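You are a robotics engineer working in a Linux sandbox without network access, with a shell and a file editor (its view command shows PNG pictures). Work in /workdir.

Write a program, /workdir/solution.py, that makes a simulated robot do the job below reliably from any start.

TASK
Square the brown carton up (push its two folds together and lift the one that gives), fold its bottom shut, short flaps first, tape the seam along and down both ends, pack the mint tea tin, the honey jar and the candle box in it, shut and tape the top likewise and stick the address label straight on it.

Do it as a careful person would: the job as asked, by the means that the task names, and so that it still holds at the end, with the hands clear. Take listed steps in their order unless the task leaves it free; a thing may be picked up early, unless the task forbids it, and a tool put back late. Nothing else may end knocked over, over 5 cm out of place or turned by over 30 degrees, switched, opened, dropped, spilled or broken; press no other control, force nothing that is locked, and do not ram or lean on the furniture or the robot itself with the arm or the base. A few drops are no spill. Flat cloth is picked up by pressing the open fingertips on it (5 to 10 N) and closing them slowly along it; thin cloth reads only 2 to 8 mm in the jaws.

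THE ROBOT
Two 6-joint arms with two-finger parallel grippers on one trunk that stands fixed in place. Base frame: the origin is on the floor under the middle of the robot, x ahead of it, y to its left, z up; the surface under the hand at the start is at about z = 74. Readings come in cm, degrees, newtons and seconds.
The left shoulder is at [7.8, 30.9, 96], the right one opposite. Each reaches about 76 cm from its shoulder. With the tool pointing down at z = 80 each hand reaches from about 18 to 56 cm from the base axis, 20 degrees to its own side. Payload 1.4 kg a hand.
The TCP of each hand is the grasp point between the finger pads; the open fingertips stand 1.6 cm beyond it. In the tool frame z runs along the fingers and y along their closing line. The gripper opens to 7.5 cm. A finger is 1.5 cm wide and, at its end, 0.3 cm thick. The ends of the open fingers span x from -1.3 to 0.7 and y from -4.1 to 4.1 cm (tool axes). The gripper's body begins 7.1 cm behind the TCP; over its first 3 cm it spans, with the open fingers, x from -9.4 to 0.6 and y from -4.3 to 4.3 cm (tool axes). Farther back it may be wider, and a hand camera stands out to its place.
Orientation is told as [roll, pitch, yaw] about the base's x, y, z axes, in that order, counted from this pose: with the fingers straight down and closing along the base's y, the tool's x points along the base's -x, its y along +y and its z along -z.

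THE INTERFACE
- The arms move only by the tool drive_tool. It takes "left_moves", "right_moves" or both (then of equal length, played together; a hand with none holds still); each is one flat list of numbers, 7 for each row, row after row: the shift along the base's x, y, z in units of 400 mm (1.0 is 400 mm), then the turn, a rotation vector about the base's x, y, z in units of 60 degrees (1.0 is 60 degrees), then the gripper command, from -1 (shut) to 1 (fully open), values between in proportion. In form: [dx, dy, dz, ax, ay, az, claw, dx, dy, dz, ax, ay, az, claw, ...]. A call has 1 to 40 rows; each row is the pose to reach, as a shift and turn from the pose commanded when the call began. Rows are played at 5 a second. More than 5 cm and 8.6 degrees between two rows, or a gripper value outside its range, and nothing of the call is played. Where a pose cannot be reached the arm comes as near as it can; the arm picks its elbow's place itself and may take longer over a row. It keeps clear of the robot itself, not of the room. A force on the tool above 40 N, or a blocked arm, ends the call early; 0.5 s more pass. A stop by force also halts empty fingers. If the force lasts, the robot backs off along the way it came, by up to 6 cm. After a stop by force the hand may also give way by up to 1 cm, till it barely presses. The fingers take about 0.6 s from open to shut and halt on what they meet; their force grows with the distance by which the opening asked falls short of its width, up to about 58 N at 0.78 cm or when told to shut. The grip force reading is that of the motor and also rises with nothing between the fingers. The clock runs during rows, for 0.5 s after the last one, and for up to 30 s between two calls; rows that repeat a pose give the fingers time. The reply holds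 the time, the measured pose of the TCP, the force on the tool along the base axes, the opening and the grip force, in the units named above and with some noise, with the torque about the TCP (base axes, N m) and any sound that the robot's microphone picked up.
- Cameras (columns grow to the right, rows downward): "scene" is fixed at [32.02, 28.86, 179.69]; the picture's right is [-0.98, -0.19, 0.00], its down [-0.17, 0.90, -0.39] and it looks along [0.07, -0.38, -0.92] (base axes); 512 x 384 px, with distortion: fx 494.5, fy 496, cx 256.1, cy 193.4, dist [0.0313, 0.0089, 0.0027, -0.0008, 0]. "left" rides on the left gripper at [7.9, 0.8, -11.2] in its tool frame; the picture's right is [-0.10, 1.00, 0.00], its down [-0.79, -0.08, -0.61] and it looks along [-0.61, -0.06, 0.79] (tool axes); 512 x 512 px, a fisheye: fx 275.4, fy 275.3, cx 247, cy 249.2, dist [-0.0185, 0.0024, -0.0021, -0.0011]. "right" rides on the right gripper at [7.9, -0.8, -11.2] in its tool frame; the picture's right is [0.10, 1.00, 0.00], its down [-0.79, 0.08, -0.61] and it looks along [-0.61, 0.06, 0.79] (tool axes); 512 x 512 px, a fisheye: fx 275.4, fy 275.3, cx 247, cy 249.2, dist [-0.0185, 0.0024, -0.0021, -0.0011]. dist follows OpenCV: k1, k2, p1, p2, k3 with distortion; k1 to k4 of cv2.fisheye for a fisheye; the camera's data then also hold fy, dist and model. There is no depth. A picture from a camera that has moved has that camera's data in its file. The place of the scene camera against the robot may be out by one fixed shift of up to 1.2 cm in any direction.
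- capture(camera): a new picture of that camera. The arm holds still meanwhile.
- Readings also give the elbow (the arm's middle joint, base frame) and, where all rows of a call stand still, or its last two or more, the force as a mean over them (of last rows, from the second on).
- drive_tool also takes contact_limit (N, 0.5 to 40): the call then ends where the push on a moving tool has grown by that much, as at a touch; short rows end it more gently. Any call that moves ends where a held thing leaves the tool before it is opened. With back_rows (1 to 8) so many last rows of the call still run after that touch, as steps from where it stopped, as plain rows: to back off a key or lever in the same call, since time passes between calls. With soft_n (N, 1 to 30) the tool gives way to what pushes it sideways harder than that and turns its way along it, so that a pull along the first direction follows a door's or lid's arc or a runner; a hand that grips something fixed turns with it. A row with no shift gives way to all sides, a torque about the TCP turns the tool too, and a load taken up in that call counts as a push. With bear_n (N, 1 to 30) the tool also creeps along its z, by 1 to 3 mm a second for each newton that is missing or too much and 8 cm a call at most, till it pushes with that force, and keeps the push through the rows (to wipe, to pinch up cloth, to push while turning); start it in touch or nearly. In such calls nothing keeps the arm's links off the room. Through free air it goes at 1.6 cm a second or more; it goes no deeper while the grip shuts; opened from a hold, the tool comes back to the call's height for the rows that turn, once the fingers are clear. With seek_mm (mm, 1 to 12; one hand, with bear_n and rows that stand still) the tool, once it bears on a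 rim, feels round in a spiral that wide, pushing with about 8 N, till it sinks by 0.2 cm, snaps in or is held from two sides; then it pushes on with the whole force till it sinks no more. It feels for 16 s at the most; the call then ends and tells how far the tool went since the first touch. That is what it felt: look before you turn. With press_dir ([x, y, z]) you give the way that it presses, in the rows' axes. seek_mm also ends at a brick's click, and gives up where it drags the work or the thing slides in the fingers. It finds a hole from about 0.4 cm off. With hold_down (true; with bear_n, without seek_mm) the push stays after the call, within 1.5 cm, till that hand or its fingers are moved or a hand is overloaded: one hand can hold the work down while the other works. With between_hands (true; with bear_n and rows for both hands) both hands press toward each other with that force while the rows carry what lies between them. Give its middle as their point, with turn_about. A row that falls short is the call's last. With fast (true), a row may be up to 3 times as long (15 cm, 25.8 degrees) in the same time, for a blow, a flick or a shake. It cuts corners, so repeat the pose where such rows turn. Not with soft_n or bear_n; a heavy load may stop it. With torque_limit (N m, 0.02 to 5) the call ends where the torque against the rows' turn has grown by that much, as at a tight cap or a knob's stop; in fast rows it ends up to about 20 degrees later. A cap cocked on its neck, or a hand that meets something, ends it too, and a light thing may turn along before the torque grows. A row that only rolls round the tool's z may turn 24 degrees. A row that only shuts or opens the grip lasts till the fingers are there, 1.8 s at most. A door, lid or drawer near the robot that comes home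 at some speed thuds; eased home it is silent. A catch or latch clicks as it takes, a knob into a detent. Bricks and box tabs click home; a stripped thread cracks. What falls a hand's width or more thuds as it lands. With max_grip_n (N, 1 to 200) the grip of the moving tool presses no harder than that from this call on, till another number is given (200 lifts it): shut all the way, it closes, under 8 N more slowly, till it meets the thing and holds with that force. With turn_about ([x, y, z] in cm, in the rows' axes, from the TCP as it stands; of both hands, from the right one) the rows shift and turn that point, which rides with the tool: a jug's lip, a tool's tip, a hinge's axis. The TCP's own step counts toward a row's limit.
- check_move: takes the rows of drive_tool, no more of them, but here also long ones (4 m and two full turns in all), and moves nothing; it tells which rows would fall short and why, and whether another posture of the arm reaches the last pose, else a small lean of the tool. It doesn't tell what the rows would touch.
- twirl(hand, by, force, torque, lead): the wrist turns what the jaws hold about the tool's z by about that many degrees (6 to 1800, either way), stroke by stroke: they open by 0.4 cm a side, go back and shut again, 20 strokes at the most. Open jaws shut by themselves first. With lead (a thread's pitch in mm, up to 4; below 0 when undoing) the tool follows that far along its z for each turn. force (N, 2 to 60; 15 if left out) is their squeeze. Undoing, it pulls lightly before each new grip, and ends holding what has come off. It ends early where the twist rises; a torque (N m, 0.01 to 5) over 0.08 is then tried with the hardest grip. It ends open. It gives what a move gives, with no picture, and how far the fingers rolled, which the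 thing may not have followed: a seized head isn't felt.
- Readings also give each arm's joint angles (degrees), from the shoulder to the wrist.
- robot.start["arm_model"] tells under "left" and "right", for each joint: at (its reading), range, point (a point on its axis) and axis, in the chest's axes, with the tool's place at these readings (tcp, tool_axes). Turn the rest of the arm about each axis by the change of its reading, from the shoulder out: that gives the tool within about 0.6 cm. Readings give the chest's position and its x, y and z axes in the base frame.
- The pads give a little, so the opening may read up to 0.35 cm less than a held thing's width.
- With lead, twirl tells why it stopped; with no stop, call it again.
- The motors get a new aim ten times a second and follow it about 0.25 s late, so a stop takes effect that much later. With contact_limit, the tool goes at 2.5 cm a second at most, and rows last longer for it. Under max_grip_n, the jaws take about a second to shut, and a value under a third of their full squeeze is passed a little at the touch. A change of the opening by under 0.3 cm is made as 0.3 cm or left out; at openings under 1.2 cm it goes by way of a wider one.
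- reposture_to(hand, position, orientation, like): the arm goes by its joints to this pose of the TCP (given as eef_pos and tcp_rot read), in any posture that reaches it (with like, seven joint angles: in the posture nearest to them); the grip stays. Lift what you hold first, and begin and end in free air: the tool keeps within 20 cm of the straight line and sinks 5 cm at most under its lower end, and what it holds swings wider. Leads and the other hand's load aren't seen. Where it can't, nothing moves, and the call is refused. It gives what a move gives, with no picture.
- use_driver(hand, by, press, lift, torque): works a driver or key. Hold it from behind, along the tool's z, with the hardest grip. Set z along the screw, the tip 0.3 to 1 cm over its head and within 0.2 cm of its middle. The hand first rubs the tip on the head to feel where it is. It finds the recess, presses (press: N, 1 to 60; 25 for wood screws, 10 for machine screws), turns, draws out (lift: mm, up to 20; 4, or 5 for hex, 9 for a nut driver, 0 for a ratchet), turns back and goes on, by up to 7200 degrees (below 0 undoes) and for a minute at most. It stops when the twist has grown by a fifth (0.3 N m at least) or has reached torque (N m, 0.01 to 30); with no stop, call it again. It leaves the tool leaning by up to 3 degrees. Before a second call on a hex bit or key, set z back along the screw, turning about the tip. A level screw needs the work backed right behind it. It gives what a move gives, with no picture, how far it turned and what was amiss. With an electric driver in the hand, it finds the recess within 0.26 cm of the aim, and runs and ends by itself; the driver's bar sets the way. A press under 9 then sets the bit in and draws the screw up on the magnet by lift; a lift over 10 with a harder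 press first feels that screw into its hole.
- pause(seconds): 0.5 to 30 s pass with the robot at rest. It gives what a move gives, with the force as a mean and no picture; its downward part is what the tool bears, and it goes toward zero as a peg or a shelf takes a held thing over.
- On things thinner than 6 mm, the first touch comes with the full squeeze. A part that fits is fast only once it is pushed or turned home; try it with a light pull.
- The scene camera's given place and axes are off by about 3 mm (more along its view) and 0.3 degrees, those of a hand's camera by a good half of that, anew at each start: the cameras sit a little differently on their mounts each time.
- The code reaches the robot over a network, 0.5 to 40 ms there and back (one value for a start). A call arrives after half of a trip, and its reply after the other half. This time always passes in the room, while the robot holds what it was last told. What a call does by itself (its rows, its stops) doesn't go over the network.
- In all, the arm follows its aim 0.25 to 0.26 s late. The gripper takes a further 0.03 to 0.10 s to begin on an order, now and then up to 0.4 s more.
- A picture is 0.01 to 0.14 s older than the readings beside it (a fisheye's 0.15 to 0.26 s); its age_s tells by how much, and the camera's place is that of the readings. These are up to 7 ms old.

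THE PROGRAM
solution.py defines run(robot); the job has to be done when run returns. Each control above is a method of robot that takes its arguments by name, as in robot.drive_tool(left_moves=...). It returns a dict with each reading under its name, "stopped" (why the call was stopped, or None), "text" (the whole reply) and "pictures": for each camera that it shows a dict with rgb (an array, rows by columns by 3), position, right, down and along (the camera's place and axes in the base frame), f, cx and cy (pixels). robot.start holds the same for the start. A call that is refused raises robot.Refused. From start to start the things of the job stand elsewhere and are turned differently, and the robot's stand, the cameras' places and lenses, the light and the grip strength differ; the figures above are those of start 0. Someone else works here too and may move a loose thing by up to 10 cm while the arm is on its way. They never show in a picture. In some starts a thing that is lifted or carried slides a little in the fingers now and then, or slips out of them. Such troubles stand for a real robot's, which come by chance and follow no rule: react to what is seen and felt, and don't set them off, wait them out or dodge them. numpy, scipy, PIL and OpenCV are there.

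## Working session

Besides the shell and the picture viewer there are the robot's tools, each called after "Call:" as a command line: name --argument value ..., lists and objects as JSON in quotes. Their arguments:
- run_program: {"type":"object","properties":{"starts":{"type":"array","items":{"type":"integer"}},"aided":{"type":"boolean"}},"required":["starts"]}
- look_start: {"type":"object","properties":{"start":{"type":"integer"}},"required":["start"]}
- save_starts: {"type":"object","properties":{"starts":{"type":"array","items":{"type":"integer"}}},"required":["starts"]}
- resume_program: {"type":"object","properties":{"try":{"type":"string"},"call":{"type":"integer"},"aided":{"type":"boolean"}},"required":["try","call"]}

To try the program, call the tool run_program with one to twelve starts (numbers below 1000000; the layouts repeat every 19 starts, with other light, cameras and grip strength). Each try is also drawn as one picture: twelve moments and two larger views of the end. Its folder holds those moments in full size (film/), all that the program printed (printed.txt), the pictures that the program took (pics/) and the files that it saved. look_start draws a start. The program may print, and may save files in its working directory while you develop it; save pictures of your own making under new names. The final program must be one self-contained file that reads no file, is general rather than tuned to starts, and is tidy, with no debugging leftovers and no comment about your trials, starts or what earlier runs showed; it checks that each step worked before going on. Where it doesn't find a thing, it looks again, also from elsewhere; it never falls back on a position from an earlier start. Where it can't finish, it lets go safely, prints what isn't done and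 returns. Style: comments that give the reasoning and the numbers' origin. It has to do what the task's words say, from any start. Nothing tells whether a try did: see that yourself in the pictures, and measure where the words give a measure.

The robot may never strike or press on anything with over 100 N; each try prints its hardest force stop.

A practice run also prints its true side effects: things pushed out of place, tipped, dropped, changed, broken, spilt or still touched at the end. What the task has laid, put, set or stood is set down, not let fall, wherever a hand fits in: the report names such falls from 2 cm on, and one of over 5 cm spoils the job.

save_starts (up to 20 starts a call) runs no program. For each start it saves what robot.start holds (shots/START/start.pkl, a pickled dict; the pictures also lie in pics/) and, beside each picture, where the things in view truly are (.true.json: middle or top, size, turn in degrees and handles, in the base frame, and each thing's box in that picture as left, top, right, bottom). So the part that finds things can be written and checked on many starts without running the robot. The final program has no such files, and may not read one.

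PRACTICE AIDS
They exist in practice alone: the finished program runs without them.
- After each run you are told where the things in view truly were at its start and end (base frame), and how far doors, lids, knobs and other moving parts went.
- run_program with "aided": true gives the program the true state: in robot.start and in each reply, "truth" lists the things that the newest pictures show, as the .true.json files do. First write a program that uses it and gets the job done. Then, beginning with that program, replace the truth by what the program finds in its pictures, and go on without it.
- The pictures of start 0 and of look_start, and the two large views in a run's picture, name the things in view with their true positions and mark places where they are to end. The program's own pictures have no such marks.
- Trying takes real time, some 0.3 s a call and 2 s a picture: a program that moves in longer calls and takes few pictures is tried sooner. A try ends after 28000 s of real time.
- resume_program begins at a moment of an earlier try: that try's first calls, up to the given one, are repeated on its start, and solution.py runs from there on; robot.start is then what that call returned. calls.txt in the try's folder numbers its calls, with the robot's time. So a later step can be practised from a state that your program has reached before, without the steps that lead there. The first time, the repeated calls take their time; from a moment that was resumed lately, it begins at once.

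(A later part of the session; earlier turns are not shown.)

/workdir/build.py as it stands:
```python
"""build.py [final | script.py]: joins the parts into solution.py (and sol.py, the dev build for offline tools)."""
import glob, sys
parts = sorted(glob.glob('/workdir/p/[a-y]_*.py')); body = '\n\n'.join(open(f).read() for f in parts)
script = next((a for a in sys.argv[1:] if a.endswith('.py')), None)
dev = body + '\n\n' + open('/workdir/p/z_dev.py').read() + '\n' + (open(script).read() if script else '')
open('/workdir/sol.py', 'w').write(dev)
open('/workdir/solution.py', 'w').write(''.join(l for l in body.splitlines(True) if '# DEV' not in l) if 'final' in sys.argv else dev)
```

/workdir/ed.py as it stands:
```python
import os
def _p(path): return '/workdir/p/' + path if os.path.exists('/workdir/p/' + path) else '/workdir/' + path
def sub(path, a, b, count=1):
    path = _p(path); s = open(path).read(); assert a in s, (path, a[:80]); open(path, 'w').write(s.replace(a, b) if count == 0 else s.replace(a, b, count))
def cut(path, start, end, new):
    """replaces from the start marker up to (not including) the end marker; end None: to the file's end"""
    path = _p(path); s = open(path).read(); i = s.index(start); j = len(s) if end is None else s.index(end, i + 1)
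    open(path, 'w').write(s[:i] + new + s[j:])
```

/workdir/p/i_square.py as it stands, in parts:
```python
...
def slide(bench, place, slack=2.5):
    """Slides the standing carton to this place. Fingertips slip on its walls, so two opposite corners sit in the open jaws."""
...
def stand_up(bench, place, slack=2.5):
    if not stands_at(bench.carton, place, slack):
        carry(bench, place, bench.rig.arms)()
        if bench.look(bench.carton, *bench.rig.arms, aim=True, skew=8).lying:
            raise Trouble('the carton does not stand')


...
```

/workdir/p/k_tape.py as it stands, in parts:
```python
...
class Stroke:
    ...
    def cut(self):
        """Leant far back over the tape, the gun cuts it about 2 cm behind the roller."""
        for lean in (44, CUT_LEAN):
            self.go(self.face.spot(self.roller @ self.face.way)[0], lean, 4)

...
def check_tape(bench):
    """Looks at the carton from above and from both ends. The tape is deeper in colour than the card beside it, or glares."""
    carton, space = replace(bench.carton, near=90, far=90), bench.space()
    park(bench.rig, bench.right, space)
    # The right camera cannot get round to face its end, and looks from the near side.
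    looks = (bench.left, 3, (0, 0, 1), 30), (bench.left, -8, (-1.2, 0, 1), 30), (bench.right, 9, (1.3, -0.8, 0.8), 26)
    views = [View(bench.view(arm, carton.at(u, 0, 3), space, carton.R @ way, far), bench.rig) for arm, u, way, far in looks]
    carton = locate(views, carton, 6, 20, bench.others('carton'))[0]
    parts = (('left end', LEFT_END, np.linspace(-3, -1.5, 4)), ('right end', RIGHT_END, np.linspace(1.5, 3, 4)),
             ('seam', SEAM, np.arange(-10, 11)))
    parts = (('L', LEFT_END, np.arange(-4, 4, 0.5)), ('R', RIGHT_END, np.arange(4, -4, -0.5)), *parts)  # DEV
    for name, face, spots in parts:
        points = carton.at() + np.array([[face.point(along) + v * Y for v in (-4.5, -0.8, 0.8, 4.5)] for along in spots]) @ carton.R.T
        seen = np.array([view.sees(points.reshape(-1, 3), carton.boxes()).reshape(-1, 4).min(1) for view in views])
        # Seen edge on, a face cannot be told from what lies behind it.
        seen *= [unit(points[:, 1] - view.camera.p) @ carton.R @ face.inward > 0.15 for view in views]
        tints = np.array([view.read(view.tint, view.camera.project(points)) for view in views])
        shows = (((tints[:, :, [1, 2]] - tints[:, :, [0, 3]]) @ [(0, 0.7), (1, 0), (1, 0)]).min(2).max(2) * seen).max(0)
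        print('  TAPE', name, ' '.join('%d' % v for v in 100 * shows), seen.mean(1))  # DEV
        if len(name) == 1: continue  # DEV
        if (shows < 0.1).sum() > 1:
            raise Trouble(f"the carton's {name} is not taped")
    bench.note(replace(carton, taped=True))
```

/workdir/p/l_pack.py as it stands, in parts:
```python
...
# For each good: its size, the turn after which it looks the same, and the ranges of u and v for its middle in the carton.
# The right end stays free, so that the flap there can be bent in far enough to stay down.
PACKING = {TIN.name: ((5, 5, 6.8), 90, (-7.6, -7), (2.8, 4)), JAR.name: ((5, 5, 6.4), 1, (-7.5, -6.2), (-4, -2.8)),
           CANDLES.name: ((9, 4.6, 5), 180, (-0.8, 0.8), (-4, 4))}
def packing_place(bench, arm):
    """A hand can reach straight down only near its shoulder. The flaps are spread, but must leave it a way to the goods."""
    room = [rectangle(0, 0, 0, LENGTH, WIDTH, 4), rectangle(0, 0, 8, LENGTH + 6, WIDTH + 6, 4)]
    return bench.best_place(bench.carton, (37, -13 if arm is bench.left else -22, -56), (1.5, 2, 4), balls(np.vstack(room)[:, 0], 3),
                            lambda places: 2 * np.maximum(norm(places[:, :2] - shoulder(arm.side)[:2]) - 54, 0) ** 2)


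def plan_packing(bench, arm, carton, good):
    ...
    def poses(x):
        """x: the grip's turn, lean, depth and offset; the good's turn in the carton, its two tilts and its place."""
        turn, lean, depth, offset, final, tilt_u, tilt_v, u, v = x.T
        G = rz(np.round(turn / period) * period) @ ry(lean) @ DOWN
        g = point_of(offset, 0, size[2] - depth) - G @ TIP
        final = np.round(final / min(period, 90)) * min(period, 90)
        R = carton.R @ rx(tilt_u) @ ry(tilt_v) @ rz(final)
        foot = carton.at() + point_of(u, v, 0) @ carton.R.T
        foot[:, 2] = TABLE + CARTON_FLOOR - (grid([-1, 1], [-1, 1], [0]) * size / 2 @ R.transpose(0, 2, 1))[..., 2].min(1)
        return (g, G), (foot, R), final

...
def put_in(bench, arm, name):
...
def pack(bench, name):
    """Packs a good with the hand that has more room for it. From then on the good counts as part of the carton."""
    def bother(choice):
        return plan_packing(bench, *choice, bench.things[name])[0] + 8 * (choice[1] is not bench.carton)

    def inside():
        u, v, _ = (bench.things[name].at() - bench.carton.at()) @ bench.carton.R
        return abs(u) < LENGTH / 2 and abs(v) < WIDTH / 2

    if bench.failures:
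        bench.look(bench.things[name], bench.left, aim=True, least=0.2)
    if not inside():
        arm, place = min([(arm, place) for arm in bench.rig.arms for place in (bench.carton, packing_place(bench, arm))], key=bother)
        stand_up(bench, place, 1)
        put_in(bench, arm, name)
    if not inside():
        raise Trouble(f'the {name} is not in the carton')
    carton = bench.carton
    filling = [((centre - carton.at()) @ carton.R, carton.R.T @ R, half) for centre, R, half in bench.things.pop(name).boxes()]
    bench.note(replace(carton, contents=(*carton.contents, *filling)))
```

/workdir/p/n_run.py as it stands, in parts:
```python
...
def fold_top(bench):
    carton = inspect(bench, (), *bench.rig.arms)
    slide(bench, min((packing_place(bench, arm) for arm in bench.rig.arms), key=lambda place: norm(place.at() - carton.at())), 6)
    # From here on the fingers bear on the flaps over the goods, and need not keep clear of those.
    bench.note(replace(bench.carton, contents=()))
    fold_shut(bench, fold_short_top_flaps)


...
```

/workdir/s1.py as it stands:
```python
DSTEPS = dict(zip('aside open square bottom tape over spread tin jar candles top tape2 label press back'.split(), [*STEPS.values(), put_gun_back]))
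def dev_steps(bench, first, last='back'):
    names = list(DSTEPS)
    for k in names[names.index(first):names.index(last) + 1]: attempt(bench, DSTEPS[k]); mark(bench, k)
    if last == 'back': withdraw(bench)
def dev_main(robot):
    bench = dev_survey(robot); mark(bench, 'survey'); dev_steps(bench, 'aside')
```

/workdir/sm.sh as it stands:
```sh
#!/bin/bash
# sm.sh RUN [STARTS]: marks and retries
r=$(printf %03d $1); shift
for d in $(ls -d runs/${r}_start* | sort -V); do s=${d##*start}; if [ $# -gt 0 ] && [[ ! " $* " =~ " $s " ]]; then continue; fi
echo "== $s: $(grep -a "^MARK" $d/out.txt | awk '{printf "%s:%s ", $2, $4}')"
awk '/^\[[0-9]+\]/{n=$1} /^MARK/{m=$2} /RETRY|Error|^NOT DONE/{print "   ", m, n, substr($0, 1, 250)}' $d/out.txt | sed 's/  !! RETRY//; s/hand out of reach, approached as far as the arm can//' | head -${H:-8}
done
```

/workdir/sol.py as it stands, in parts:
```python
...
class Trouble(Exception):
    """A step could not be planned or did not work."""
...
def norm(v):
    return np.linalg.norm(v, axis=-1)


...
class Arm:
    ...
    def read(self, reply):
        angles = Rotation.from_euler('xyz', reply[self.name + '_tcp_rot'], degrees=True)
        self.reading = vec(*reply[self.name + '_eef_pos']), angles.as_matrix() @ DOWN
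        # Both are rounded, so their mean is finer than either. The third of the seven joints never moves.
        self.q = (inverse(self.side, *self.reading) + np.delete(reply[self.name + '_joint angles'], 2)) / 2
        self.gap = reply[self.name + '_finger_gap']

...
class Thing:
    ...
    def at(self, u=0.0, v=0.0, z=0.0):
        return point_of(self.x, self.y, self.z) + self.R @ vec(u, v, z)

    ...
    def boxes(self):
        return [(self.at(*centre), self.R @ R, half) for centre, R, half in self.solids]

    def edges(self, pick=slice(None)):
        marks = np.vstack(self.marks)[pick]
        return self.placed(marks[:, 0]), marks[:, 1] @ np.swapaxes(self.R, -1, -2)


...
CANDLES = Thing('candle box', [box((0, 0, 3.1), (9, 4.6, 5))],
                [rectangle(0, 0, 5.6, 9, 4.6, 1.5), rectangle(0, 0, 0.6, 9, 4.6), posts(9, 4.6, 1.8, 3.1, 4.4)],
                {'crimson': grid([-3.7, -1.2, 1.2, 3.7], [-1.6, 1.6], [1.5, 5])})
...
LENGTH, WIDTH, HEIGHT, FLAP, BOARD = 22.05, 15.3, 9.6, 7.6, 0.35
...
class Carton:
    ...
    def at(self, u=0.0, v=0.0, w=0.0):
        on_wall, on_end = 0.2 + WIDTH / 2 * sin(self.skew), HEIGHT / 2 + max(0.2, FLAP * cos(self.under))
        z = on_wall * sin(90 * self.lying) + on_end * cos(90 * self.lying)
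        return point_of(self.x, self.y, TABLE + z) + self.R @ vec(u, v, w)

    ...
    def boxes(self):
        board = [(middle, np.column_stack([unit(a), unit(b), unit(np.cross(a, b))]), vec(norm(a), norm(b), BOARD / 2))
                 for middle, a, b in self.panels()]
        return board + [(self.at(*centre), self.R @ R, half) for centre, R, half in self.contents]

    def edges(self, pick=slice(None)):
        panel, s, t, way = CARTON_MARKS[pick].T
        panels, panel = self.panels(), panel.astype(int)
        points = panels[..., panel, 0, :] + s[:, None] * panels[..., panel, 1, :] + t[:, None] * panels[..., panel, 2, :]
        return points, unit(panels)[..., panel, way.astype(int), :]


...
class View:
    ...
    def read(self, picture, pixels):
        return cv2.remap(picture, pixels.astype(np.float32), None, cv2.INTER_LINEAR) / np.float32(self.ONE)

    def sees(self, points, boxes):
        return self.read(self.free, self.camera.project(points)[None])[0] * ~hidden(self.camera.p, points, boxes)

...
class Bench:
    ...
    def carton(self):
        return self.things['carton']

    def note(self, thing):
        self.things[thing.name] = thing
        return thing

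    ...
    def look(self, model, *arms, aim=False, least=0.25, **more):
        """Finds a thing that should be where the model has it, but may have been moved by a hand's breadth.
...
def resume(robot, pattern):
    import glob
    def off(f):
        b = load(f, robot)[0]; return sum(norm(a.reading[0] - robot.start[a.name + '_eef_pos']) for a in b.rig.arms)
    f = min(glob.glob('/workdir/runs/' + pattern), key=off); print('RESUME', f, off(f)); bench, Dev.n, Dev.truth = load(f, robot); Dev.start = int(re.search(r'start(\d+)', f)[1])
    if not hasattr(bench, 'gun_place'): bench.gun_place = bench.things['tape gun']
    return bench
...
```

```bash
cd /workdir && cat p/h_gun.py && sed -n 1,140p p/i_square.py
```

```text
# ---------------------------------------------------------------- carrying things

def in_hand(filling, g, G):
    """A thing's balls in the frame of a tool that has this pose in the thing's."""
    return np.c_[(filling[:, :3] - g) @ G, filling[:, 3]]


def pick_up(bench, arm, name, grip, gaps, squeeze, filling, load):
    """Lifts a thing. grip(thing): the tool's pose in its frame. gaps: of the open jaws and with the thing between them.

    filling: balls that fill it. load: its weight and its centre of mass. Both are in its frame.
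    """
    rig, plan = bench.rig, []

    def hover(thing):
        plan[:] = g, G = grip(thing)
        return {arm: (thing.at(*g) + 7.5 * Z, thing.R @ G)}

    thing = bench.approach(name, hover, gap=gaps[0])
    g, G = plan
    rig.move(arm, (thing.at(*g) + 3 * Z, thing.R @ G), step=1.5)
    rig.settle(arm)
    rig.shift(arm, -3 * Z, step=0.8, hold=1)
    rig.jaws(arm, 0, max_grip_n=squeeze)
    if abs(arm.gap - gaps[1]) > 0.4:
        raise Trouble(f'the fingers missed the {name}')
    arm.cargo = bench.things.pop(name), g, G
    arm.held, arm.load = in_hand(filling, g, G), (load[0], (load[1] - g) @ G)
    rig.shift(arm, 6 * Z, step=1.5)


def set_down(bench, arm, place=None):
    """Sets what the hand carries on the table: at this place, or where it came from."""
    rig, (thing, g, G) = bench.rig, arm.cargo
    place = place or thing
    travel(rig, arm, (place.at(*g) + 4 * Z, place.R @ G), bench.space())
    rig.settle(arm)
    rig.shift(arm, -4 * Z, step=0.8, hold=1)
    arm.let_go()
    bench.note(place)
    rig.jaws(arm, max(6, arm.gap + 1.5))
    rig.shift(arm, 8 * Z, step=2, hold=2)
    return bench.look(place, arm)


def withdraw(bench):
    """Ends whatever the hands were at: they put back what they carry, let go of the carton and go to their sides."""
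    rig = bench.rig
    for arm in rig.arms:
        arm.trim = np.zeros(6)
        with suppress(Stopped):
            if arm.cargo:
                rig.jaws(arm, 0)
            elif arm.grip == 0 and arm.gap > 0.15:
                rig.jaws(arm, max(3.5, arm.gap + 1.5))
        if arm.cargo and arm.gap < 1:
            # It has slipped out, and will be looked for under the hand.
            (thing, g, G), (p, R) = arm.cargo, arm.pose
            x, y, _ = p - R @ G.T @ g
            bench.note(replace(thing, x=x, y=y, yaw=thing.yaw + rotvec(R @ G.T @ thing.R.T)[2]))
            arm.let_go()
    for arm in rig.arms * 2:
        with suppress(Stopped):       # if one arm is in the other's way, that one gets free at its second turn
            back_off(rig, arm, bench.space(), 4)
    for arm in sorted(rig.arms, key=lambda arm: bool(arm.cargo)):
        if arm.cargo:
            set_down(bench, arm)
        park(rig, arm, bench.space().plus(boxes_of(bench.doubts)))


# ---------------------------------------------------------------- the tape gun

# In the gun's frame: where its handle is gripped, its roller, and its centre of mass (from the torque that it causes).
HANDLE, ROLLER, GUN_MASS, GUN_WEIGHT = vec(-5.5, -1.7, 2.5), vec(14, -4.9, 2.9), vec(3, 0.3, 2.6), 4.2
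HANDLE_WIDTH = 2.17
GUN_BALLS = np.vstack([balls(ring(3.65, 1.05, 2.9, 2.8, 8)[:, 0], 2.7), balls(grid([-14, -11, -8], [-1.65], [2.9]), 1.6),
                       balls(grid([10], [-2], [1.6, 4.2]), 1.5), balls(grid([14], [-4.9], [1.4, 4.4]), 1.2)])
# Only with the hand's camera toward the roller does the wrist have the range for a whole seam. As the gun lies at first,
# the wrist cannot turn that far, so it is first laid aside at another angle with the plain grip.
# The work grips go by the angle of the flaps underneath: once they are shut, the carton is lower and the hand has to lean more.
# It then grips nearer to the handle's end, which its body would meet.
PLAIN_GRIP = HANDLE, ry(-18) @ DOWN
WORK_GRIPS = {0: (HANDLE, ry(-20) @ rz(180) @ DOWN), 90: (HANDLE + (-2, 0, 0.6), ry(-32) @ rz(180) @ DOWN)}


def take_gun(bench, grip):
    pick_up(bench, bench.right, GUN.name, grip, (6, HANDLE_WIDTH), 200, GUN_BALLS, (GUN_WEIGHT, GUN_MASS))


def move_gun(bench, place):
    """Lays the gun at this place, with a grip as near to the plain one as the arm can take both here and there."""
    arm = bench.right

    def there(gun, slack):
        return max(norm(gun.at() - place.at()), abs(wrap(gun.yaw - place.yaw)) / 3) < slack

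    def grip(gun):
        aside, lean, flip = np.vstack([grid(range(-40, 41, 5), (-18, -30, -42), [0]), grid(range(-40, 41, 5), (-18, -4, 10), [180])]).T
        g, G = HANDLE + 0.03 * abs(aside)[:, None] * Z, rx(aside) @ ry(lean) @ rz(flip) @ DOWN
        margins = [arm.solve(now.placed(g) + up * Z, now.R @ G)[1] for now in (gun, place) for up in (0, 8)]
        best = np.argmin(strain(np.min(margins, 0)) + abs(aside) + abs(lean + 18) / 6 + flip / 90)
        return g[best], G[best]

    if not there(bench.things[GUN.name], 2):
        take_gun(bench, grip)
        if not there(set_down(bench, arm, place), 3.5):
            raise Trouble('the tape gun has not come to its place')


def lay_gun_aside(bench, flat):
    """Lays the gun out of the way of the flat carton's next place, and so that it can be taken up for work."""
    arm, gun = bench.right, bench.homes[GUN.name]
    room = np.vstack([GUN_BALLS + (0, 0, 0, 2), GUN_BALLS * (1, 1, 0, 0)])

    def awkward(places):
        guns = replace(gun, x=places[:, 0], y=places[:, 1], yaw=places[:, 2])
        margins = [arm.solve(guns.at(*g) + up * Z, guns.R @ G)[1] for g, G in (PLAIN_GRIP, *WORK_GRIPS.values()) for up in (0, 8)]
        near = box_distance(guns.placed(GUN_BALLS[:, :3]), flat.boxes()[:4]) - GUN_BALLS[:, 3]
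        return 3 * strain(np.min(margins, 0)) + 2 * np.maximum(8 - near.min(1), 0) ** 2

    bench.gun_place = bench.best_place(gun, (gun.x, min(gun.y, -58), gun.yaw + 15), (5, 5, 20), room, awkward)
    move_gun(bench, bench.gun_place)
# ---------------------------------------------------------------- squaring the carton up

def part_way(carton, change, share):
    """The carton when this share of a change to its fields is made."""
    return replace(carton, **{name: getattr(carton, name) * (1 - share) + to * share for name, to in change.items()})


def flat_place(bench):
    """Where the flat carton leaves room for a leaning hand at each fold, and far enough out to be taken by a flap."""
    flat = bench.carton
    outline = rectangle(0, 0, 0, LENGTH + WIDTH, HEIGHT + 2 * FLAP, 4)[:, 0]
    hands = grid([-26.5, -23, 21], [-6, -2, 2, 6], [5])
    wish = (np.clip(flat.x, 39, 43), np.clip(flat.y, -26, -20), np.clip(flat.yaw, -90, -78))
    gun = bench.things.pop(GUN.name)
    place = bench.best_place(flat, wish, (2, 4, 6), np.vstack([balls(outline, 1.5), balls(hands, 3.5)]))
    bench.note(gun)
    return place


def fold_points(carton, skew):
    """Fingertip points: at the lower left crease, and beside the upper right one when the walls stand at this angle.

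    The flat carton gives at 15 to 25 N if the right finger bears on the upper board of its fold. On the lower one it locks.
    """
    R = rz(carton.yaw)
    crease = vec(carton.x, carton.y, TABLE) + R @ X * (LENGTH - WIDTH * cos(carton.skew)) / 2
    height = WIDTH * sin(skew) - np.interp(skew, (FLAT, 30), (0.4, 1.7))
    return crease + R @ vec(-LENGTH - 0.25, 0, 0.1), crease + R @ vec(0.45 + WIDTH * cos(skew), 0, height)


def open_carton(bench):
    """Slides the carton into the open between the fingers, pushes its folds together and lifts the right one."""
    enough = 45 - 3 * bench.failures
    # An open carton that has been dropped nearer to the robot leaves no room for a hand at its flap, and is slid out again.
    if not bench.carton.lying or bench.carton.skew > enough and bench.carton.x > 32.5:
        return
    rig, left, right = bench.rig, bench.left, bench.right
    place, force = flat_place(bench), min(29 + bench.failures, 31)
    # The stages, at keys 0 to 2: as it lies, at its new place, and open as far as the left finger lets it.
    start = bench.carton.skew if bench.carton.skew > 10 else FLAT
    skews = (start, start, 102)

    def state(key):
        return part_way(bench.carton, dict(x=place.x, y=place.y, yaw=place.yaw), min(key, 1))

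    def rotations(most, *leans):
        """The fingers' flat side toward the fold, with a lean from leans[key] across it, and at most this one along it."""
        def choose(key):
            along, out, flip = grid(np.linspace(-1, 1, 13) * (most if key == 1 else 30), leans[key], (0, 180)).T
            return rz(state(key).yaw) @ rx(along) @ ry(out) @ rz(90 + flip) @ DOWN
        return choose

    # The left finger leans out of the rising wall's way. The right one stands upright: its wedge then meets the upper board.
    choices = {left: rotations(10, (-4, -10, -16, -22, -28), (-30,), (-39,)), right: rotations(30, (-4, 1), (1,), (6,))}
    paths = {arm: lambda key, i=i: fold_points(state(key), np.interp(key, range(3), skews))[i] for i, arm in ((1, right), (0, left))}
    things = Space(BODY + boxes_of(bench.others('carton')), [TABLE_TOP])
    poses, level = {}, {left: 0, right: 0}

    def pose(arm, key, out=0.0, up=0.0, squeeze=0.0):
        p, R = poses[arm](key)
        inward = rz(state(key).yaw) @ X * arm.side
        # The left finger is kept on the table, or it rides up over the thin fold.
        bearing = inward * 2 - Z * (2 + squeeze / 10) if arm is left and up == 0 else NO_FORCE
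        return p - inward * out + Z * (up + level[arm]), R, inward * squeeze + bearing

    def hover(_):
        poses.update(plan_tips(rig, paths, range(3), lambda arm, key: things, choices, stiff=6))
        return {arm: pose(arm, 0, out=1, up=6)[:2] for arm in paths}

    def go(keys, squeezes, **options):
        rig.follow({arm: [pose(arm, key, squeeze=push) for key, push in np.broadcast(keys, squeezes)] for arm in paths}, **options)

    def swing(*angles):
        """The squeeze that holds the carton open falls as it opens, as in a toggle."""
        angles = np.concatenate([np.linspace(a, b, 2 + int(abs(b - a) / 3)) for a, b in zip(angles, angles[1:])])
        keys = np.interp(angles, skews[1:], (1, 2))
        go(keys, np.interp(angles, (10, 14, 22, 30, 45, 60, 72), (force, force - 3, 17, 11, 6, 3.5, 2)) if start == FLAT else 3)
        return slack()

    def slack():
        """How much closer the fingers have come than planned."""
        print('  slack', '%.1f' % ((left.lag - right.lag) @ rz(place.yaw) @ X))  # DEV
        return (left.lag - right.lag) @ rz(place.yaw) @ X

    bench.approach('carton', hover, gap=0)
    rig.follow({arm: [pose(arm, 0, out=1, up=1.5), pose(arm, 0, out=1, up=0.2), pose(arm, 0, out=1)] for arm in paths})
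    if start == FLAT:
        # The fold is only 0.8 cm thick, so the right finger feels for the table. After a failure it stays lower.
        rig.move(right, (*pose(right, 0, out=1, up=-0.5)[:2], -3 * Z), hold=3)
        level[right] = np.clip(right.lag[2], -0.7, 0.7) - 0.3 * (bench.failures % 2)
        print('  level %.1f' % right.lag[2])  # DEV
    for keys in ((0, 0, 0), np.linspace(0, 1, 9)):
        go(keys, 5 if start == FLAT else 2, step=0.6)
        if slack() > 3:
            raise Trouble("a finger slipped off the carton's fold")
    opened = replace(bench.note(place), skew=50).slid(WIDTH / 2 * (cos(50) - cos(start)))
    bench.doubts = [opened]
    if start == FLAT:
        # The right fold is raised a little, so that it is free to give while the squeeze grows.
        go(np.interp((FLAT, FLAT, 5, 7.5, 10), skews[1:], (1, 2)), (8, 11, 14, 14, 14))
        for push in np.linspace(17, force, 5):
            go(np.interp([10], skews[1:], (1, 2)), push, hold=2)
    # Where the carton has only tilted up, flat as it was, the fingers stay too far apart.
    if swing(max(start, 10), max(start, 45)) < -1.2:
        go(np.linspace(1.4, 1, 12), 6)
        rig.follow({arm: [pose(arm, 1, out=2, up=1)] for arm in paths})
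        raise Trouble('the carton does not open')
    swing(45, skews[2])
    rig.robot.pause(seconds=8)
    # The right finger may have slid over the upper fold, so it stays high until it is past it.
    high, last = np.interp((62, 44), skews[1:], (1, 2))
    go(np.linspace(2, high, 9), 0)
    rig.follow({left: [pose(left, last), pose(left, last, out=1.5, up=1.5)],
                right: [pose(right, high, out=5, up=0.5), pose(right, last, out=1.5)]})
    park(rig, left, bench.space('carton').plus(opened.boxes()))
    # Right before the shoulder its flap is hard to reach, so it is pushed into the room that the left hand has left.
    room = [box_distance(opened.slid(-far).edges()[0], things.things).min() for far in range(25)]
    far = next(far for far in range(25) if opened.slid(-far).y > -21 or room[far] < min(3.5, room[0] - 0.5) or far == 24)
    bench.doubts = [opened.slid(-far)]
    rig.move(right, pose(right, last, out=-far), pose(right, last, out=3 - far))
    if bench.settle_doubt(skew=14).skew < enough:
        raise Trouble('the carton does not stay open')


def pinch(carton, name, x, bend=0, back=0):
    """A pose with a flap between the jaws, or that far back from there, the hand bent against the flap by this angle.

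    x: offset along the hinge, the hand's turn in the flap's plane, a half turn about the fingers, and the grip's depth.
    """
    hinge, out, _ = carton.flap(name, getattr(carton, name))
    _, up, fold = carton.flap(name, getattr(carton, name) + bend)
    along = np.cross(fold, up)
    R = np.stack([along, fold, up], -1) @ ry(x[..., 1]) @ rz(180 * (x[..., 2] > 0)) @ DOWN
    return hinge + along * x[..., :1] + out * (FLAP - x[..., 3:4]) + unit(out + 2 * up) * back, R


def cramp(x):
    """The cost of a pinch in which the flap's edge comes near the gripper's body, 7.1 cm behind the pads, or the camera."""
    R = ry(x[:, 1]) @ rz(180 * (x[:, 2] > 0)) @ DOWN
    points = point_of(x[:, 0], 0, -x[:, 3]) + np.array([R @ vec(-9.4, 0, -7.1), R @ vec(-4.5, 0, -7.1), R @ vec(8.6, 0, -12.1)])
```

```bash
cd /workdir && cp -r p p_bak_ctx10 && cat > /tmp/e.py <<'EOF'
from ed import *
sub('l_pack.py', """        final = np.round(final / min(period, 90)) * min(period, 90)
""", """        final = 90 + np.round((final - 90) / period) * period
""")
sub('l_pack.py', """# The right end stays free, so that the flap there can be bent in far enough to stay down.
""", """# All stand crosswise. The right end stays free, so that the flap there can be bent in far enough to stay down.
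""")
cut('l_pack.py', "    def inside():", "    carton = bench.carton\n    filling", '''    def inside(up_to):
        u, v, _ = ((bench.things[name].edges()[0] - bench.carton.at()) @ bench.carton.R).T
        return u.mean() > -LENGTH / 2 and abs(v.mean()) < WIDTH / 2 and u.max() < up_to

    # The right flap's edge comes down to the goods at u = 4.3, and can shove them a little.
    limit = 4.3 + bench.failures / 2
    if bench.failures:
        bench.look(bench.things[name], bench.left, aim=True, least=0.2)
    if not inside(limit):
        choices = [(arm, bench.carton) for arm in bench.rig.arms]
        if not inside(LENGTH / 2 + 1):
            choices += [(arm, packing_place(bench, arm)) for arm in bench.rig.arms]
        arm, place = min(choices, key=bother)
        stand_up(bench, place, 1)
        put_in(bench, arm, name)
    if not inside(limit):
        raise Trouble(f'the {name} is not in its place in the carton')
''')
sub('n_run.py', """    slide(bench, min((packing_place(bench, arm) for arm in bench.rig.arms), key=lambda place: norm(place.at() - carton.at())), 6)
""", """    nearest = min((packing_place(bench, arm) for arm in bench.rig.arms), key=lambda place: norm(place.at() - carton.at()))
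    slide(bench, nearest, 2.5 if bench.failures else 4)
""")
sub('k_tape.py', "view.sees(points.reshape(-1, 3), carton.boxes())", "view.sees(points.reshape(-1, 3), [])")
EOF
PYTHONPATH=. python3 /tmp/e.py; sed -n 140,414p p/i_square.py; cat q8.py
```

```text
    points = point_of(x[:, 0], 0, -x[:, 3]) + np.array([R @ vec(-9.4, 0, -7.1), R @ vec(-4.5, 0, -7.1), R @ vec(8.6, 0, -12.1)])
    room = box_distance(points, [box((0, 0, -FLAP), (LENGTH, LENGTH, 2 * FLAP))]).T - (0, 0, 2)
    return 30 * np.maximum(1.2 - room.min(1), 0) ** 2


def take_flaps(rig, poses):
    """Shuts the jaws of each arm on a flap. poses(back): {arm: pose}."""
    rig.follow({arm: [poses(6)[arm], pose] for arm, pose in poses(0).items()})
    if max(norm(arm.lag) for arm in poses(0)) > 1.8:
        raise Trouble("a finger met the edge of the carton's flap")
    for arm in poses(0):
        arm.grip = 0
    rig.follow({arm: [pose] for arm, pose in poses(0).items()}, hold=6, max_grip_n=30)
    if not all(0.15 < arm.gap < 1 for arm in poses(0)):
        raise Trouble("the fingers missed the carton's flap")


class FlapGrips:
    """Each hand holds one of two opposite flaps. Their moves are told as changes to the carton's fields."""

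    def __init__(self, bench, names, farthest, last):
        """Takes the flaps. farthest: the largest change that the hands will have to make. last: where they will let go."""
        self.bench, self.rig, self.last, self.plans = bench, bench.rig, last, {}
        self.names = dict(zip(self.rig.arms, names if names == SHORT else names[::-1]))
        carton = bench.approach('carton', lambda carton: self.plan(carton, replace(carton, **farthest)), gap=4.5, skew=4)
        take_flaps(self.rig, lambda back: self.poses(carton, back))

    def pose(self, arm, carton, x, back):
        """x[4]: how far the hand leans outward at least, which keeps the two apart while the carton is still narrow."""
        name = self.names[arm]
        return pinch(carton, name, x, np.clip(-x[..., 4] - getattr(carton, name), -20, 0), back)

    def poses(self, carton, back=0):
        return {arm: self.pose(arm, carton, x, back) for arm, x in self.plans.items()}

    def plan(self, carton, farthest):
        self.plans.clear()
        for arm in self.rig.arms * 2:
            other, reach = self.rig.other(arm), 7 if self.names[arm] in LONG else 4

            def cost(x):
                total = norm(x[:, [0, 1, 4]] / (3, 20, 8)) ** 2 + 3 * (3.5 - x[:, 3]) + cramp(x)
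                # A flap that cannot give way blocks the jaws' rack, which crosses the gap 5.3 cm behind the pads.
                total += 30 * np.maximum(x[:, 3] + 0.6 - 5.3 * cos(x[:, 1]), 0) ** 2
                for now, back in ((carton, 0), (carton, 6), (farthest, 0), (replace(carton, **self.last), 6)):
                    loose = [now.boxes()[4 + (SHORT + LONG).index(name)] for name in SHORT + LONG if name not in self.names.values()]
                    space = self.bench.space('carton').plus(work=loose)
                    if other in self.plans:
                        space = space.beside(other, other.solve(*self.pose(other, now, self.plans[other], back))[0], 4.5)
                    total = posture_cost(arm, *self.pose(arm, now, x, back), 4.5, space, total, 1.5, 200)
                return total

            self.plans[arm], _ = search(cost, (-reach, -55, -1, 2.2, 0), (reach, 55, 1, 3.5, 20), 800, 3)
            cost(self.plans[arm][None]); print('  hand pair', arm.name, self.plans[arm], '%.0f' % _)  # DEV
        return self.poses(carton, 6)

    def go(self, change, **options):
        """The flaps swing round their hinges, so the way is taken in steps of a few degrees."""
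        carton = self.bench.carton
        count = 1 + int(max(abs(to - getattr(carton, name)) for name, to in change.items()) / 6)
        way = [self.poses(part_way(carton, change, share)) for share in np.arange(1, count + 1) / count]
        self.rig.follow({arm: [poses[arm] for poses in way] for arm in self.plans}, **options)
        self.bench.note(replace(carton, **change))

    def let_go(self):
        """Waits until the creases have set, and eases the flaps back to where they will stay."""
        self.rig.robot.pause(seconds=7)
        for arm in self.rig.arms:
            arm.trim = np.zeros(6)
        self.go(self.last)
        for arm in self.rig.arms:
            arm.grip = 3.5
        self.go(self.last, hold=3)
        self.rig.follow({arm: [pose] for arm, pose in self.poses(self.bench.carton, 6).items()}, step=1.5)


def shear(bench, held):
    """Each hand takes a long flap of the standing carton, and they move past each other till the walls meet at this angle.

    The flaps are bent outward meanwhile, which clears the way for the short ones.
    """
    grips = FlapGrips(bench, LONG, dict(skew=held, near=-55, far=-55), dict(skew=90, near=-20, far=-20))
    bench.doubts = [replace(bench.carton, skew=skew, near=-20, far=-20) for skew in np.linspace(90, bench.carton.skew, 3)]
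    grips.go(dict(near=-20, far=-20))
    grips.go(dict(skew=held), hold=6, steer=bench.rig.arms)
    grips.go(dict(near=-55, far=-55), hold=3)
    grips.go(dict(near=-5, far=-5))
    grips.let_go()
    return bench.settle_doubt(skew=14)


def set_square(bench):
    """Card springs back by a third, so the creases have to be held at about 140 degrees to stay square."""
    held = 142
    for _ in range(4):
        if abs(bench.carton.skew - 90) < 4:
            return
        before = bench.carton.skew
        skew = shear(bench, held if before < 90 else 65).skew
        held = min(held + (90 - skew) / 0.62, 155)
    raise Trouble('the carton does not stay square')


# ---------------------------------------------------------------- moving it and turning it over

def stands_at(carton, place, slack=2.5):
    """slack: in cm, and in two degrees."""
    return not carton.lying and max(norm((carton.x - place.x, carton.y - place.y)), abs(carton.yaw - place.yaw) / 2) < slack


def slide(bench, place, slack=2.5):
    """Slides the standing carton to this place. Fingertips slip on its walls, so two opposite corners sit in the open jaws."""
    rig, aim, gap, plans = bench.rig, dict(x=place.x, y=place.y, yaw=place.yaw), 4.5, {}
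    # Squeezed across its corners, a carton with no tape on it would go out of square.
    squeeze = 6 if bench.carton.under else 1

    def corner(arm, carton):
        middle, half, _ = carton.wall(arm.name)
        return middle + half * arm.side + 2 * Z

    def straddle(arm, carton, x, off=0):
        """x: the hand's turn from the line that halves the corner, its roll, its lean and a half turn about the fingers."""
        halving = carton.R @ rz(45 - 90 * arm.side)
        # A right angle lies on the half circle over the two fingertips. Board and fingers take up 0.8 cm.
        middle = rz(-x[..., 0])[..., 0] * gap / 2 * cos(x[..., 1:2]) - X * (0.8 + off)
        R = rz(x[..., 0]) @ rx(x[..., 1]) @ ry(-x[..., 2]) @ rz(180 * (x[..., 3] > 0)) @ DOWN
        return tip_at(corner(arm, carton) + middle @ halving.T, halving @ R)

    def hover(carton):
        def cost(arm, x):
            total = norm(x[:, :2] / (12, 25)) ** 2
            for now in carton, replace(carton, **aim):
                for off in 0, 3.5:
                    total = posture_cost(arm, *straddle(arm, now, x, off), gap, bench.space('carton').plus(work=now.boxes()), total, 1.5)
            return total

        plans.update(best_hand([arm], cost, (-22, -35, 15, -1), (22, 35, 85, 1), "take the carton's corner") for arm in rig.arms)
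        return {arm: straddle(arm, carton, x, 3.5) for arm, x in plans.items()}

    def go(carton, holds):
        """The table's friction holds the soft arms back. In line with the two, only the lag that they share is due to it."""
        along = unit(corner(rig.right, carton) - corner(rig.left, carton))
        rig.follow({arm: [(*straddle(arm, carton, x), (along * arm.side * squeeze + making_up[arm]) * hold) for hold in holds]
                    for arm, x in plans.items()}, step=0.7)
        across, shared = np.cross(Z, along), (rig.left.lag + rig.right.lag) @ along / 2
        for arm in rig.arms:
            making_up[arm] = making_up[arm] - along * shared - across * (arm.lag @ across)
            if norm(arm.lag) > 4:
                raise Trouble("a hand slipped off the carton's corner")

    for tries_left in (2, 1, 0):
        if stands_at(bench.carton, place, slack if tries_left else slack + 1.2):
            return
        if not tries_left:
            raise Trouble('the carton has not come to its place')
        start, making_up = bench.approach('carton', hover, gap), dict.fromkeys(rig.arms, NO_FORCE)
        end = replace(start, **aim)
        for arm in rig.arms:
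            rig.settle(arm)
        go(start, np.linspace(0, 1, 6))
        for share in *np.linspace(0, 1, 3 + int(max(norm(corner(arm, end) - corner(arm, start)) for arm in rig.arms) / 2))[1:], 1, 1:
            # With both fingers on the carton the robot may take it for held, and then for lost.
            with suppress(Lost):
                go(bench.note(part_way(start, aim, share)), [1])
        with suppress(Lost):
            go(end, np.linspace(1, 0, 6))
        for arm in rig.arms:
            arm.grip = gap + 1
        rig.follow({arm: [straddle(arm, end, x), straddle(arm, end, x, 3.5)] for arm, x in plans.items()})
        bench.look(end, *rig.arms, aim=True)
        print('  SLIDE err', fmt([getattr(bench.carton, k) - to for k, to in aim.items()]), *[x.round() for x in plans.values()], flaps_text())  # DEV


def carry(bench, place, arms):
    """Takes the carton by its far long flap, the upper one as it lies, and stands it at this place with that end up.

    The hand keeps its hold; returns a function that lets go.
    """
    rig, plan = bench.rig, []

    def state(carton, x, share):
        """x[4] and x[5]: the flap's bend as the carton lies and as it stands, which spares the wrist its extremes."""
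        bent = replace(carton, far=-x[..., 4]) if carton.lying else carton
        return part_way(bent, dict(x=place.x, y=place.y, yaw=place.yaw, lying=0, far=x[..., 5] if carton.lying else carton.far), share)

    def pose(carton, x, share, back=0):
        if share:
            return pinch(state(carton, x, share), 'far', x, 0, back)
        return pinch(carton, 'far', x, state(carton, x, 0).far - carton.far, back)

    def hover(carton):
        def cost(arm, x):
            space = bench.space('carton').beside(rig.other(arm))
            # Held beside its centre of mass, the carton would turn in the jaws.
            total = norm((x[:, [0, 1, 4, 5]] - (WIDTH / 2 * cos(carton.skew), 0, 0, 0)) / (2, 25, 14, 6)) ** 2
            total += 2 * (3.5 - x[:, 3]) + cramp(x)
            for share, up, back in (0, 0, 0), (0, 0, 6), (1, 0, 0), (1, 0, 6), (0.25, 4, 0), (0.5, 4, 0), (0.75, 4, 0), (1, 4, 0):
                p, R = pose(carton, x, share, back)
                work = () if up else state(carton, x[0], share).boxes()[:7]
                total = posture_cost(arm, p + up * carton.lying * Z, R, 4, space.plus(work=work), total, 1.5)
            return total

        plan[:] = arm, x = best_hand(arms, cost, (-6, -50, -1, 2.4, 5, 0), (7, 50, 1, 3.5, 48, 15), 'take the carton by its flap')
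        return {arm: pose(carton, x, 0, 6)}

    def let_go():
        rig.jaws(arm, 3)
        rig.move(arm, pose(carton, x, 1, 6), step=1.5)

    for arm in rig.arms:
        park(rig, arm, bench.space())
    carton = bench.approach('carton', hover, gap=6)
    arm, x = plan
    take_flaps(rig, lambda back: {arm: pose(carton, x, 0, back)})
    bench.doubts = [carton] if carton.lying else []
    bench.note(replace(state(carton, x, 1), far=0 if carton.lying else carton.far))
    way = [pose(carton, x, share) for share in np.linspace(0.01, 1, 10)]
    rig.move(arm, *[(p + Z * min(4, 2 + i) * carton.lying, R) for i, (p, R) in enumerate(way)], step=1.5)
    rig.settle(arm)
    # Jaws that shut at an angle to the flap hold it about a centimetre nearer to its edge.
    rig.move(arm, raised(way[-1], 1.2 * carton.lying), step=0.6, hold=2)
    return let_go


def stand_up(bench, place, slack=2.5):
    if not stands_at(bench.carton, place, slack):
        carry(bench, place, bench.rig.arms)()
        if bench.look(bench.carton, *bench.rig.arms, aim=True, skew=8).lying:
            raise Trouble('the carton does not stand')


def tip_over(bench):
    """Tips the carton off its open flaps and onto its far wall, by pressing on its taped bottom near that edge.

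    At 30 degrees or a little more the flaps slip back on the table, so it lies down almost in place.
    """
    rig, arm, plan = bench.rig, bench.right, []

    def press(carton, x, angle, slip=0):
        """x: the hand's outward lean at the start and 11 cm farther out, its lean along the edge and a half turn.

        slip: how far the flaps have come back. The hand's narrow side faces the rising bottom.
        """
        lever = rx(-angle) @ vec(0, -2, HEIGHT + FLAP + 0.1)
        lean = x[..., 0] + (x[..., 1] - x[..., 0]) * (lever[1] + 2 - slip) / 11
        R = carton.R @ rx(lean) @ rz(180 * (x[..., 3] > 0)) @ ry(x[..., 2]) @ DOWN
        return *tip_at(carton.at(*lever + (0, WIDTH / 2 + 0.2 - slip, -HEIGHT / 2 - FLAP)), R), -5 * carton.R @ unit(lever)

    def hover(carton):
        def cost(_, x):
            space, total = bench.space('carton').beside(bench.left), norm(x[:, :3] / (15, 8, 15)) ** 2
            for angle, slip, up in (42, 0, 0), (0, 0, 0), (0, 0, 3), (52, 8, 0), (52, 8, 6):
                pose = raised(press(carton, x, angle, slip), up)
                total = posture_cost(arm, *pose, 0, space.plus(work=() if angle else carton.boxes()), total, 1.5, keep=100)
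            return total

        plan[:] = best_hand([arm], cost, (-10, -10, -30, -1), (30, 45, 10, 1), 'tip the carton over')[1:]
        return {arm: raised(press(carton, *plan, 0), 3)}

    park(rig, bench.left, bench.space())
    carton = bench.approach('carton', hover, gap=0)
    rig.move(arm, raised(press(carton, *plan, 0), 2))
    rig.settle(arm)
    # Once it lies, the open end counts as the upper one.
    bench.doubts = [Carton(*carton.at(0, 8, 0)[:2], carton.yaw, under=90, lying=1)]
    rig.move(arm, press(carton, *plan, 0)[:2], *[press(carton, *plan, angle) for angle in (0, 0, 0, *range(18))])
    borne = arm.lag[2]
    for angle in range(18, 43, 3):
        rig.move(arm, press(carton, *plan, angle))
        print('  tip', angle, fmt(arm.lag @ carton.R))  # DEV
        if arm.lag[2] < borne - 1.5:
            break
    rig.move(arm, press(carton, *plan, 52, 8)[:2], raised(press(carton, *plan, 52, 8), 6), step=0.6)
    if not bench.settle_doubt(skew=6).lying:
        raise Trouble('the carton does not tip over')
from data import *
ims = []
for s, n in (2001, 1491), (2004, 668), (2009, 668):
    d = f'runs/131_start{s}'
    bench = load(d + '/state_survey.pkl')[0]; cams = list(pictures(d[5:]).values())
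    i = max(k for k, c in enumerate(cams) if c.n <= n + 1); own = cams[i - 2:i + 1]
    carton = replace(next(c.found for c in cams[i::-1] if getattr(c, 'found', None) is not None and c.found.name == 'carton'), near=90, far=90)
    views = [View(c, bench.rig) for c in own]; c0 = carton; carton, sc = locate(views, carton, 6, 20, []); v = views[2]
    pts = np.array([carton.at(END, y, w) for y in (-4.5, -0.8, 0.8, 4.5) for w in (3, 1.5)])
    print(s, sc, carton.at() - c0.at(), carton.yaw - c0.yaw, carton.skew, 'facing', unit(v.camera.p - pts[2]) @ carton.R @ X, 'hidden', hidden(v.camera.p, pts, carton.boxes()) * 1, 'free', v.sees(pts, []))
    im = (v.camera.rgb * (0.5 + 0.5 * v.free[..., None] / v.ONE)).astype(np.uint8); ims.append(dots(im, v.camera, pts)[::-1, ::-1])
show(ims, 3, scale=0.8)
```

```bash
cd /workdir && ./sm.sh 131 2009 | cut -c1-200 | head -30; cat > x1.py <<'EOF'
exec(open('/workdir/s1.py').read())
def dev_main(robot):
    bench = resume(robot, '131_start2009/state_candles.pkl')
    bench.note(replace(bench.carton, contents=bench.carton.contents[:-1]))
    bench.note(replace(CANDLES, x=38.6, y=-20.9, yaw=123.6, z=74.15))
    dev_steps(bench, 'candles', 'top')
EOF
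python3 build.py x1.py; grep -n "LOOK candle" runs/131_start2009/out.txt | tail -3
```

```text
== 2009: survey:121 aside:149 open:198 square:280 bottom:494 tape:691 over:757 spread:861 tin:942 jar:988 candles:1026 
    bottom [668]  the carton's right end is not taped ['<lambda>', 'tape_seam', 'check_tape']
    candles [1113]  the right hand is held up ['fold_top', 'fold_shut', 'fold_short_top_flaps', 'push_flaps', 'follow']
    candles [1181]  the right hand is held up ['fold_top', 'fold_shut', 'fold_short_top_flaps', 'push_flaps', 'follow']
    candles [1255]  the right hand is held up ['fold_top', 'fold_shut', 'fold_short_top_flaps', 'push_flaps', 'follow']
    candles [1375]  stopped in row 3 (right hand): the force on the tool passed its limit at 40 N (the readings are from after the stop); the commanded pose is now the measured one ['fold_top', 'fold_
    candles [1448]  the right hand is held up ['fold_top', 'fold_shut', 'fold_short_top_flaps', 'push_flaps', 'follow']
615:  LOOK candle box 30.0 17.7 -5.9  moved -0.0 0.0 2.3 score 0.56 err ?
631:  LOOK candle box 38.6 -20.9 123.6  moved 0.1 0.0 -0.8 score 0.74 err ?
```

Call:
resume_program --try "131_start2009" --call 1026 --aided true

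```text
start 2009: the program ran to its end; ended at 1306 s after 257 calls; force stops 0; side effects: none; picture: runs/132_start2009/film.png
truly, at the start (base frame, cm): brown carton middle [27.3, -21.2, 74.2], turned -84.0 degrees; mint tea tin middle [27.8, 3.5, 78.0], turned 82.0 degrees; brown carton inside top [23.1, -21.7, 81.8], turned -84.0 degrees; honey jar middle [28.8, 10.8, 77.8], turned 82.0 degrees; candle box middle [29.9, 18.2, 77.1], turned 172.0 degrees; address label middle [44.9, 10.5, 81.5], turned -87.0 degrees; gift tray middle [28.8, 10.8, 74.7], turned 82.0 degrees; brown carton back wall middle [28.9, -36.1, 75.1], turned to 178.0 degrees (shut 90.0, open 0.0); brown carton left wall middle [26.9, -17.7, 74.8], turned to 2.0 degrees (shut 90.0, open 0.0); brown carton front top flap middle [35.9, -20.3, 74.2], turned to 0.0 degrees (shut 90.0, open 0.0); brown carton back top flap middle [37.4, -35.2, 75.1], turned to 0.0 degrees (shut 90.0, open 0.0); brown carton left top flap middle [35.1, -16.9, 74.8], turned to 0.0 degrees (shut 90.0, open 0.0); label feeder middle [47.5, 10.7, 77.7], turned -87.0 degrees; brown carton front bottom flap middle [18.7, -22.2, 74.2], turned to 0.0 degrees (shut 90.0, open 0.0); brown carton back bottom flap middle [20.3, -37.1, 75.1], turned to 0.0 degrees (shut 90.0, open 0.0); brown carton left bottom flap middle [18.7, -18.6, 74.8], turned to 0.0 degrees (shut 90.0, open 0.0)
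truly, at the end (base frame, cm): brown carton middle [43.7, -16.1, 79.0], turned -52.0 degrees; mint tea tin middle [34.8, -13.2, 78.1], turned -53.0 degrees; candle box middle [37.6, -22.3, 76.8], turned 39.0 degrees; address label middle [44.9, 10.5, 81.5], turned -87.0 degrees; brown carton front top flap middle [41.8, -17.5, 86.8], turned to 39.0 degrees (shut 90.0, open 0.0); brown carton back top flap middle [34.3, -24.1, 86.1], turned to 53.2 degrees (shut 90.0, open 0.0); brown carton left top flap middle [33.4, -15.1, 83.5], turned to 88.4 degrees (shut 90.0, open 0.0); brown carton right top flap middle [42.2, -27.0, 82.9], turned to 97.7 degrees (shut 90.0, open 0.0); brown carton back wall middle [31.9, -25.9, 79.0], turned to 92.5 degrees (shut 90.0, open 0.0); brown carton left wall middle [30.9, -12.1, 79.0], turned to 87.5 degrees (shut 90.0, open 0.0); brown carton right wall middle [44.6, -29.9, 79.0], turned to 87.5 degrees (shut 90.0, open 0.0); brown carton left bottom flap middle [33.4, -15.1, 74.5], turned to 89.7 degrees (shut 90.0, open 0.0); brown carton right bottom flap middle [42.1, -26.9, 74.6], turned to 89.8 degrees (shut 90.0, open 0.0); brown carton front bottom flap middle [40.6, -18.4, 74.2], turned to 90.0 degrees (shut 90.0, open 0.0); label feeder middle [47.5, 10.7, 77.7], turned -87.0 degrees; gift tray middle [28.8, 10.9, 74.7], turned 82.0 degrees
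truly, parts that move: brown carton back wall turns from 90 (shut) to 0 (open) degrees: 178 at the start, 45 to 178 on the way, 92.5 at the end; brown carton left wall turns from 90 (shut) to 0 (open) degrees: 2 at the start, 2 to 135 on the way, 87.5 at the end; brown carton front top flap turns from 90 (shut) to 0 (open) degrees: 0 at the start, -56.1 to 85.6 on the way, 39 at the end; brown carton back top flap turns from 90 (shut) to 0 (open) degrees: 0 at the start, -60.8 to 90.5 on the way, 53.2 at the end; brown carton left top flap turns from 90 (shut) to 0 (open) degrees: 0 at the start, -60.3 to 106.3 on the way, 88.4 at the end; brown carton front bottom flap turns from 90 (shut) to 0 (open) degrees: 0 at the start, -51.8 to 90.4 on the way, 90 at the end; brown carton back bottom flap turns from 90 (shut) to 0 (open) degrees: 0 at the start, -54.3 to 90.5 on the way, 90 at the end; brown carton left bottom flap turns from 90 (shut) to 0 (open) degrees: 0 at the start, 0 to 153.5 on the way, 89.7 at the end
wall 242 cpu 14
```

```bash
cd /workdir && grep -v "^\[" runs/132_start2009/out.txt | cut -c1-200 | head -50; python3 build.py s1.py; (for s in 0 5 14; do python3 t2.py $s candles 2>&1 | tail -3; done)
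```

```text
RESUME /workdir/runs/131_start2009/state_candles.pkl 0.05162277660168287
      m 8 c -1.1      m 4 c 0.0      m 16 c -0.4      m 12 c -1.1      m 3 c 2.7  pack candle box left [ 95.2 -24.7   1.5   2.  153.1  -1.1 -15.   -0.4  -2. ] 190
      m 35 c 1.0      m 30 c 1.9      m 10 c 0.1      m 10 c 1.3      m 10 c 2.8  pack candle box right [  4.3  -4.9   2.   -1.6  95.5 -10.    8.6   0.4  -2. ] 25
      m 37 c 1.0      m 31 c 1.6      m 46 c 0.1      m 39 c 1.3      m 31 c 2.9  pack candle box right [ 167.7    2.2    1.7    1.5 -137.3   -3.6    5.8    0.7   -2. ] 24
  LOOK candle box 38.4 -20.7 122.9  moved -0.2 0.2 -0.7 score 0.53 err -0.1 -0.2 0.0 -1.1
  LOOK carton 37.5 -21.6 -56.2 skew 93 moved 0.2 0.1 -0.9 score 0.55 err 0.2 -0.2 0.0 -0.2
  LOOK candle box 37.1 -23.1 -144.4  moved 0.9 0.3 0.9 score 0.60 err 0.1 -0.4 0.0 -0.4
MARK candles call 1072 cpu 5 clock None
  LOOK carton 37.6 -21.7 -55.6 skew 92 moved 0.0 -0.1 0.7 score 0.61 err 0.3 -0.4 0.0 0.4
  place carton 37.8 -14.6 -59.3 cost 3.2
  place carton 36.9 -21.9 -55.9 cost 0.0
  tips left cost 9 [[0.31, -0.81, -0.5], [0.35, -0.54, -0.77]]
  tips right cost 29 [[0.16, 0.62, -0.77], [0.28, 0.2, -0.94]]
  tips left cost 9 [[0.31, -0.81, -0.5], [0.35, -0.54, -0.77]]
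  tips right cost 29 [[0.16, 0.62, -0.77], [0.28, 0.2, -0.94]]
  LOOK carton 37.5 -21.8 -56.2 skew 93 moved -0.1 -0.0 -0.6 score 0.58 err 0.3 -0.4 0.0 -0.2
  FLAPS right 98 (0.74) | true lt=106 ft=-31 rt=98 Bt=-34 th=88 43.4 -16.9 79.0 y-56 t90
  tips right cost 4 [[0.51, 0.39, -0.77], [0.33, 0.37, -0.87]]
  tips left cost 3 [[-0.21, -0.92, -0.34], [-0.05, -0.76, -0.64]]
  LOOK carton 37.8 -21.3 -52.9 skew 92 moved 0.3 0.4 3.3 score 0.42 err 0.1 -0.3 0.0 -0.9
  FLAPS near 54 (0.33) | true ft=39 Bt=53 lt=88 rt=98 th=88 43.7 -16.1 79.0 y-52 t90
  FLAPS far 36 (0.58) | true ft=39 Bt=53 lt=88 rt=98 th=88 43.7 -16.1 79.0 y-52 t90
MARK top call 1283 cpu 14 clock None
0 46s  @40,-30,-89(2) @42,-63,18(2) asid| @41,-30,-89(2) 12/2 open| @38,-21,-55(0) 13 10 7 10 5 squa| @38,-21,-56(0) @38,-20,-55(0) 5 3/2 bott| @38,-21,-56(0) 0 0 tape| @38,-21,-55(0) 0 @36,-16,-55(11) 2 over| @36,-16,-53(11) 1/5 spre| @36,-16,-57(10) @37,-21,-56(0) 1 2 1 3 1 tin| @36,-16,-54(11) @37,-21,-56(0) 13 4 9 3 3 jar| @36,-16,-54(10) @37,-22,-56(0) 141 134 138 4 8930 4 cand|
5 43s  @43,-20,-78(0) @50,-55,33(3) asid| @43,-20,-78(0) 10/2 open| @38,-20,-55(0) 12 13 1 14 1 squa| @38,-21,-55(0) @38,-20,-56(0) 7 3/2 bott| @38,-21,-56(0) 0 0 tape| @38,-21,-55(0) 0 @37,-13,-56(0) 3 over| @37,-13,-56(0) 1/9 spre| @37,-13,-56(0) @37,-22,-56(0) 1 29 1 6 1 tin| @37,-13,-55(0) @37,-21,-56(0) 13 37 11 26 15 jar| @37,-13,-56(0) @37,-22,-56(0) 17 4422 19 4422 19 cand|
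14 44s  @38,-28,-86(0) @30,-67,21(4) asid| @38,-28,-87(0) 14/6 open| @36,-21,-55(11) 15 10 4 10 3 squa| @36,-21,-54(11) @36,-21,-54(11) 5 2/2 bott| @36,-21,-55(11) 0 0 tape| @36,-21,-55(11) 0 @37,-14,-58(1) 2 over| @37,-14,-57(1) 1/3 spre| @37,-14,-58(1) @36,-22,-56(0) 35 2 37 1 1 tin| @37,-14,-57(1) @37,-22,-56(0) 10 3 8 3 3 jar| @37,-14,-57(1) @36,-21,-56(0) 19 16 19 15 20 cand|
```

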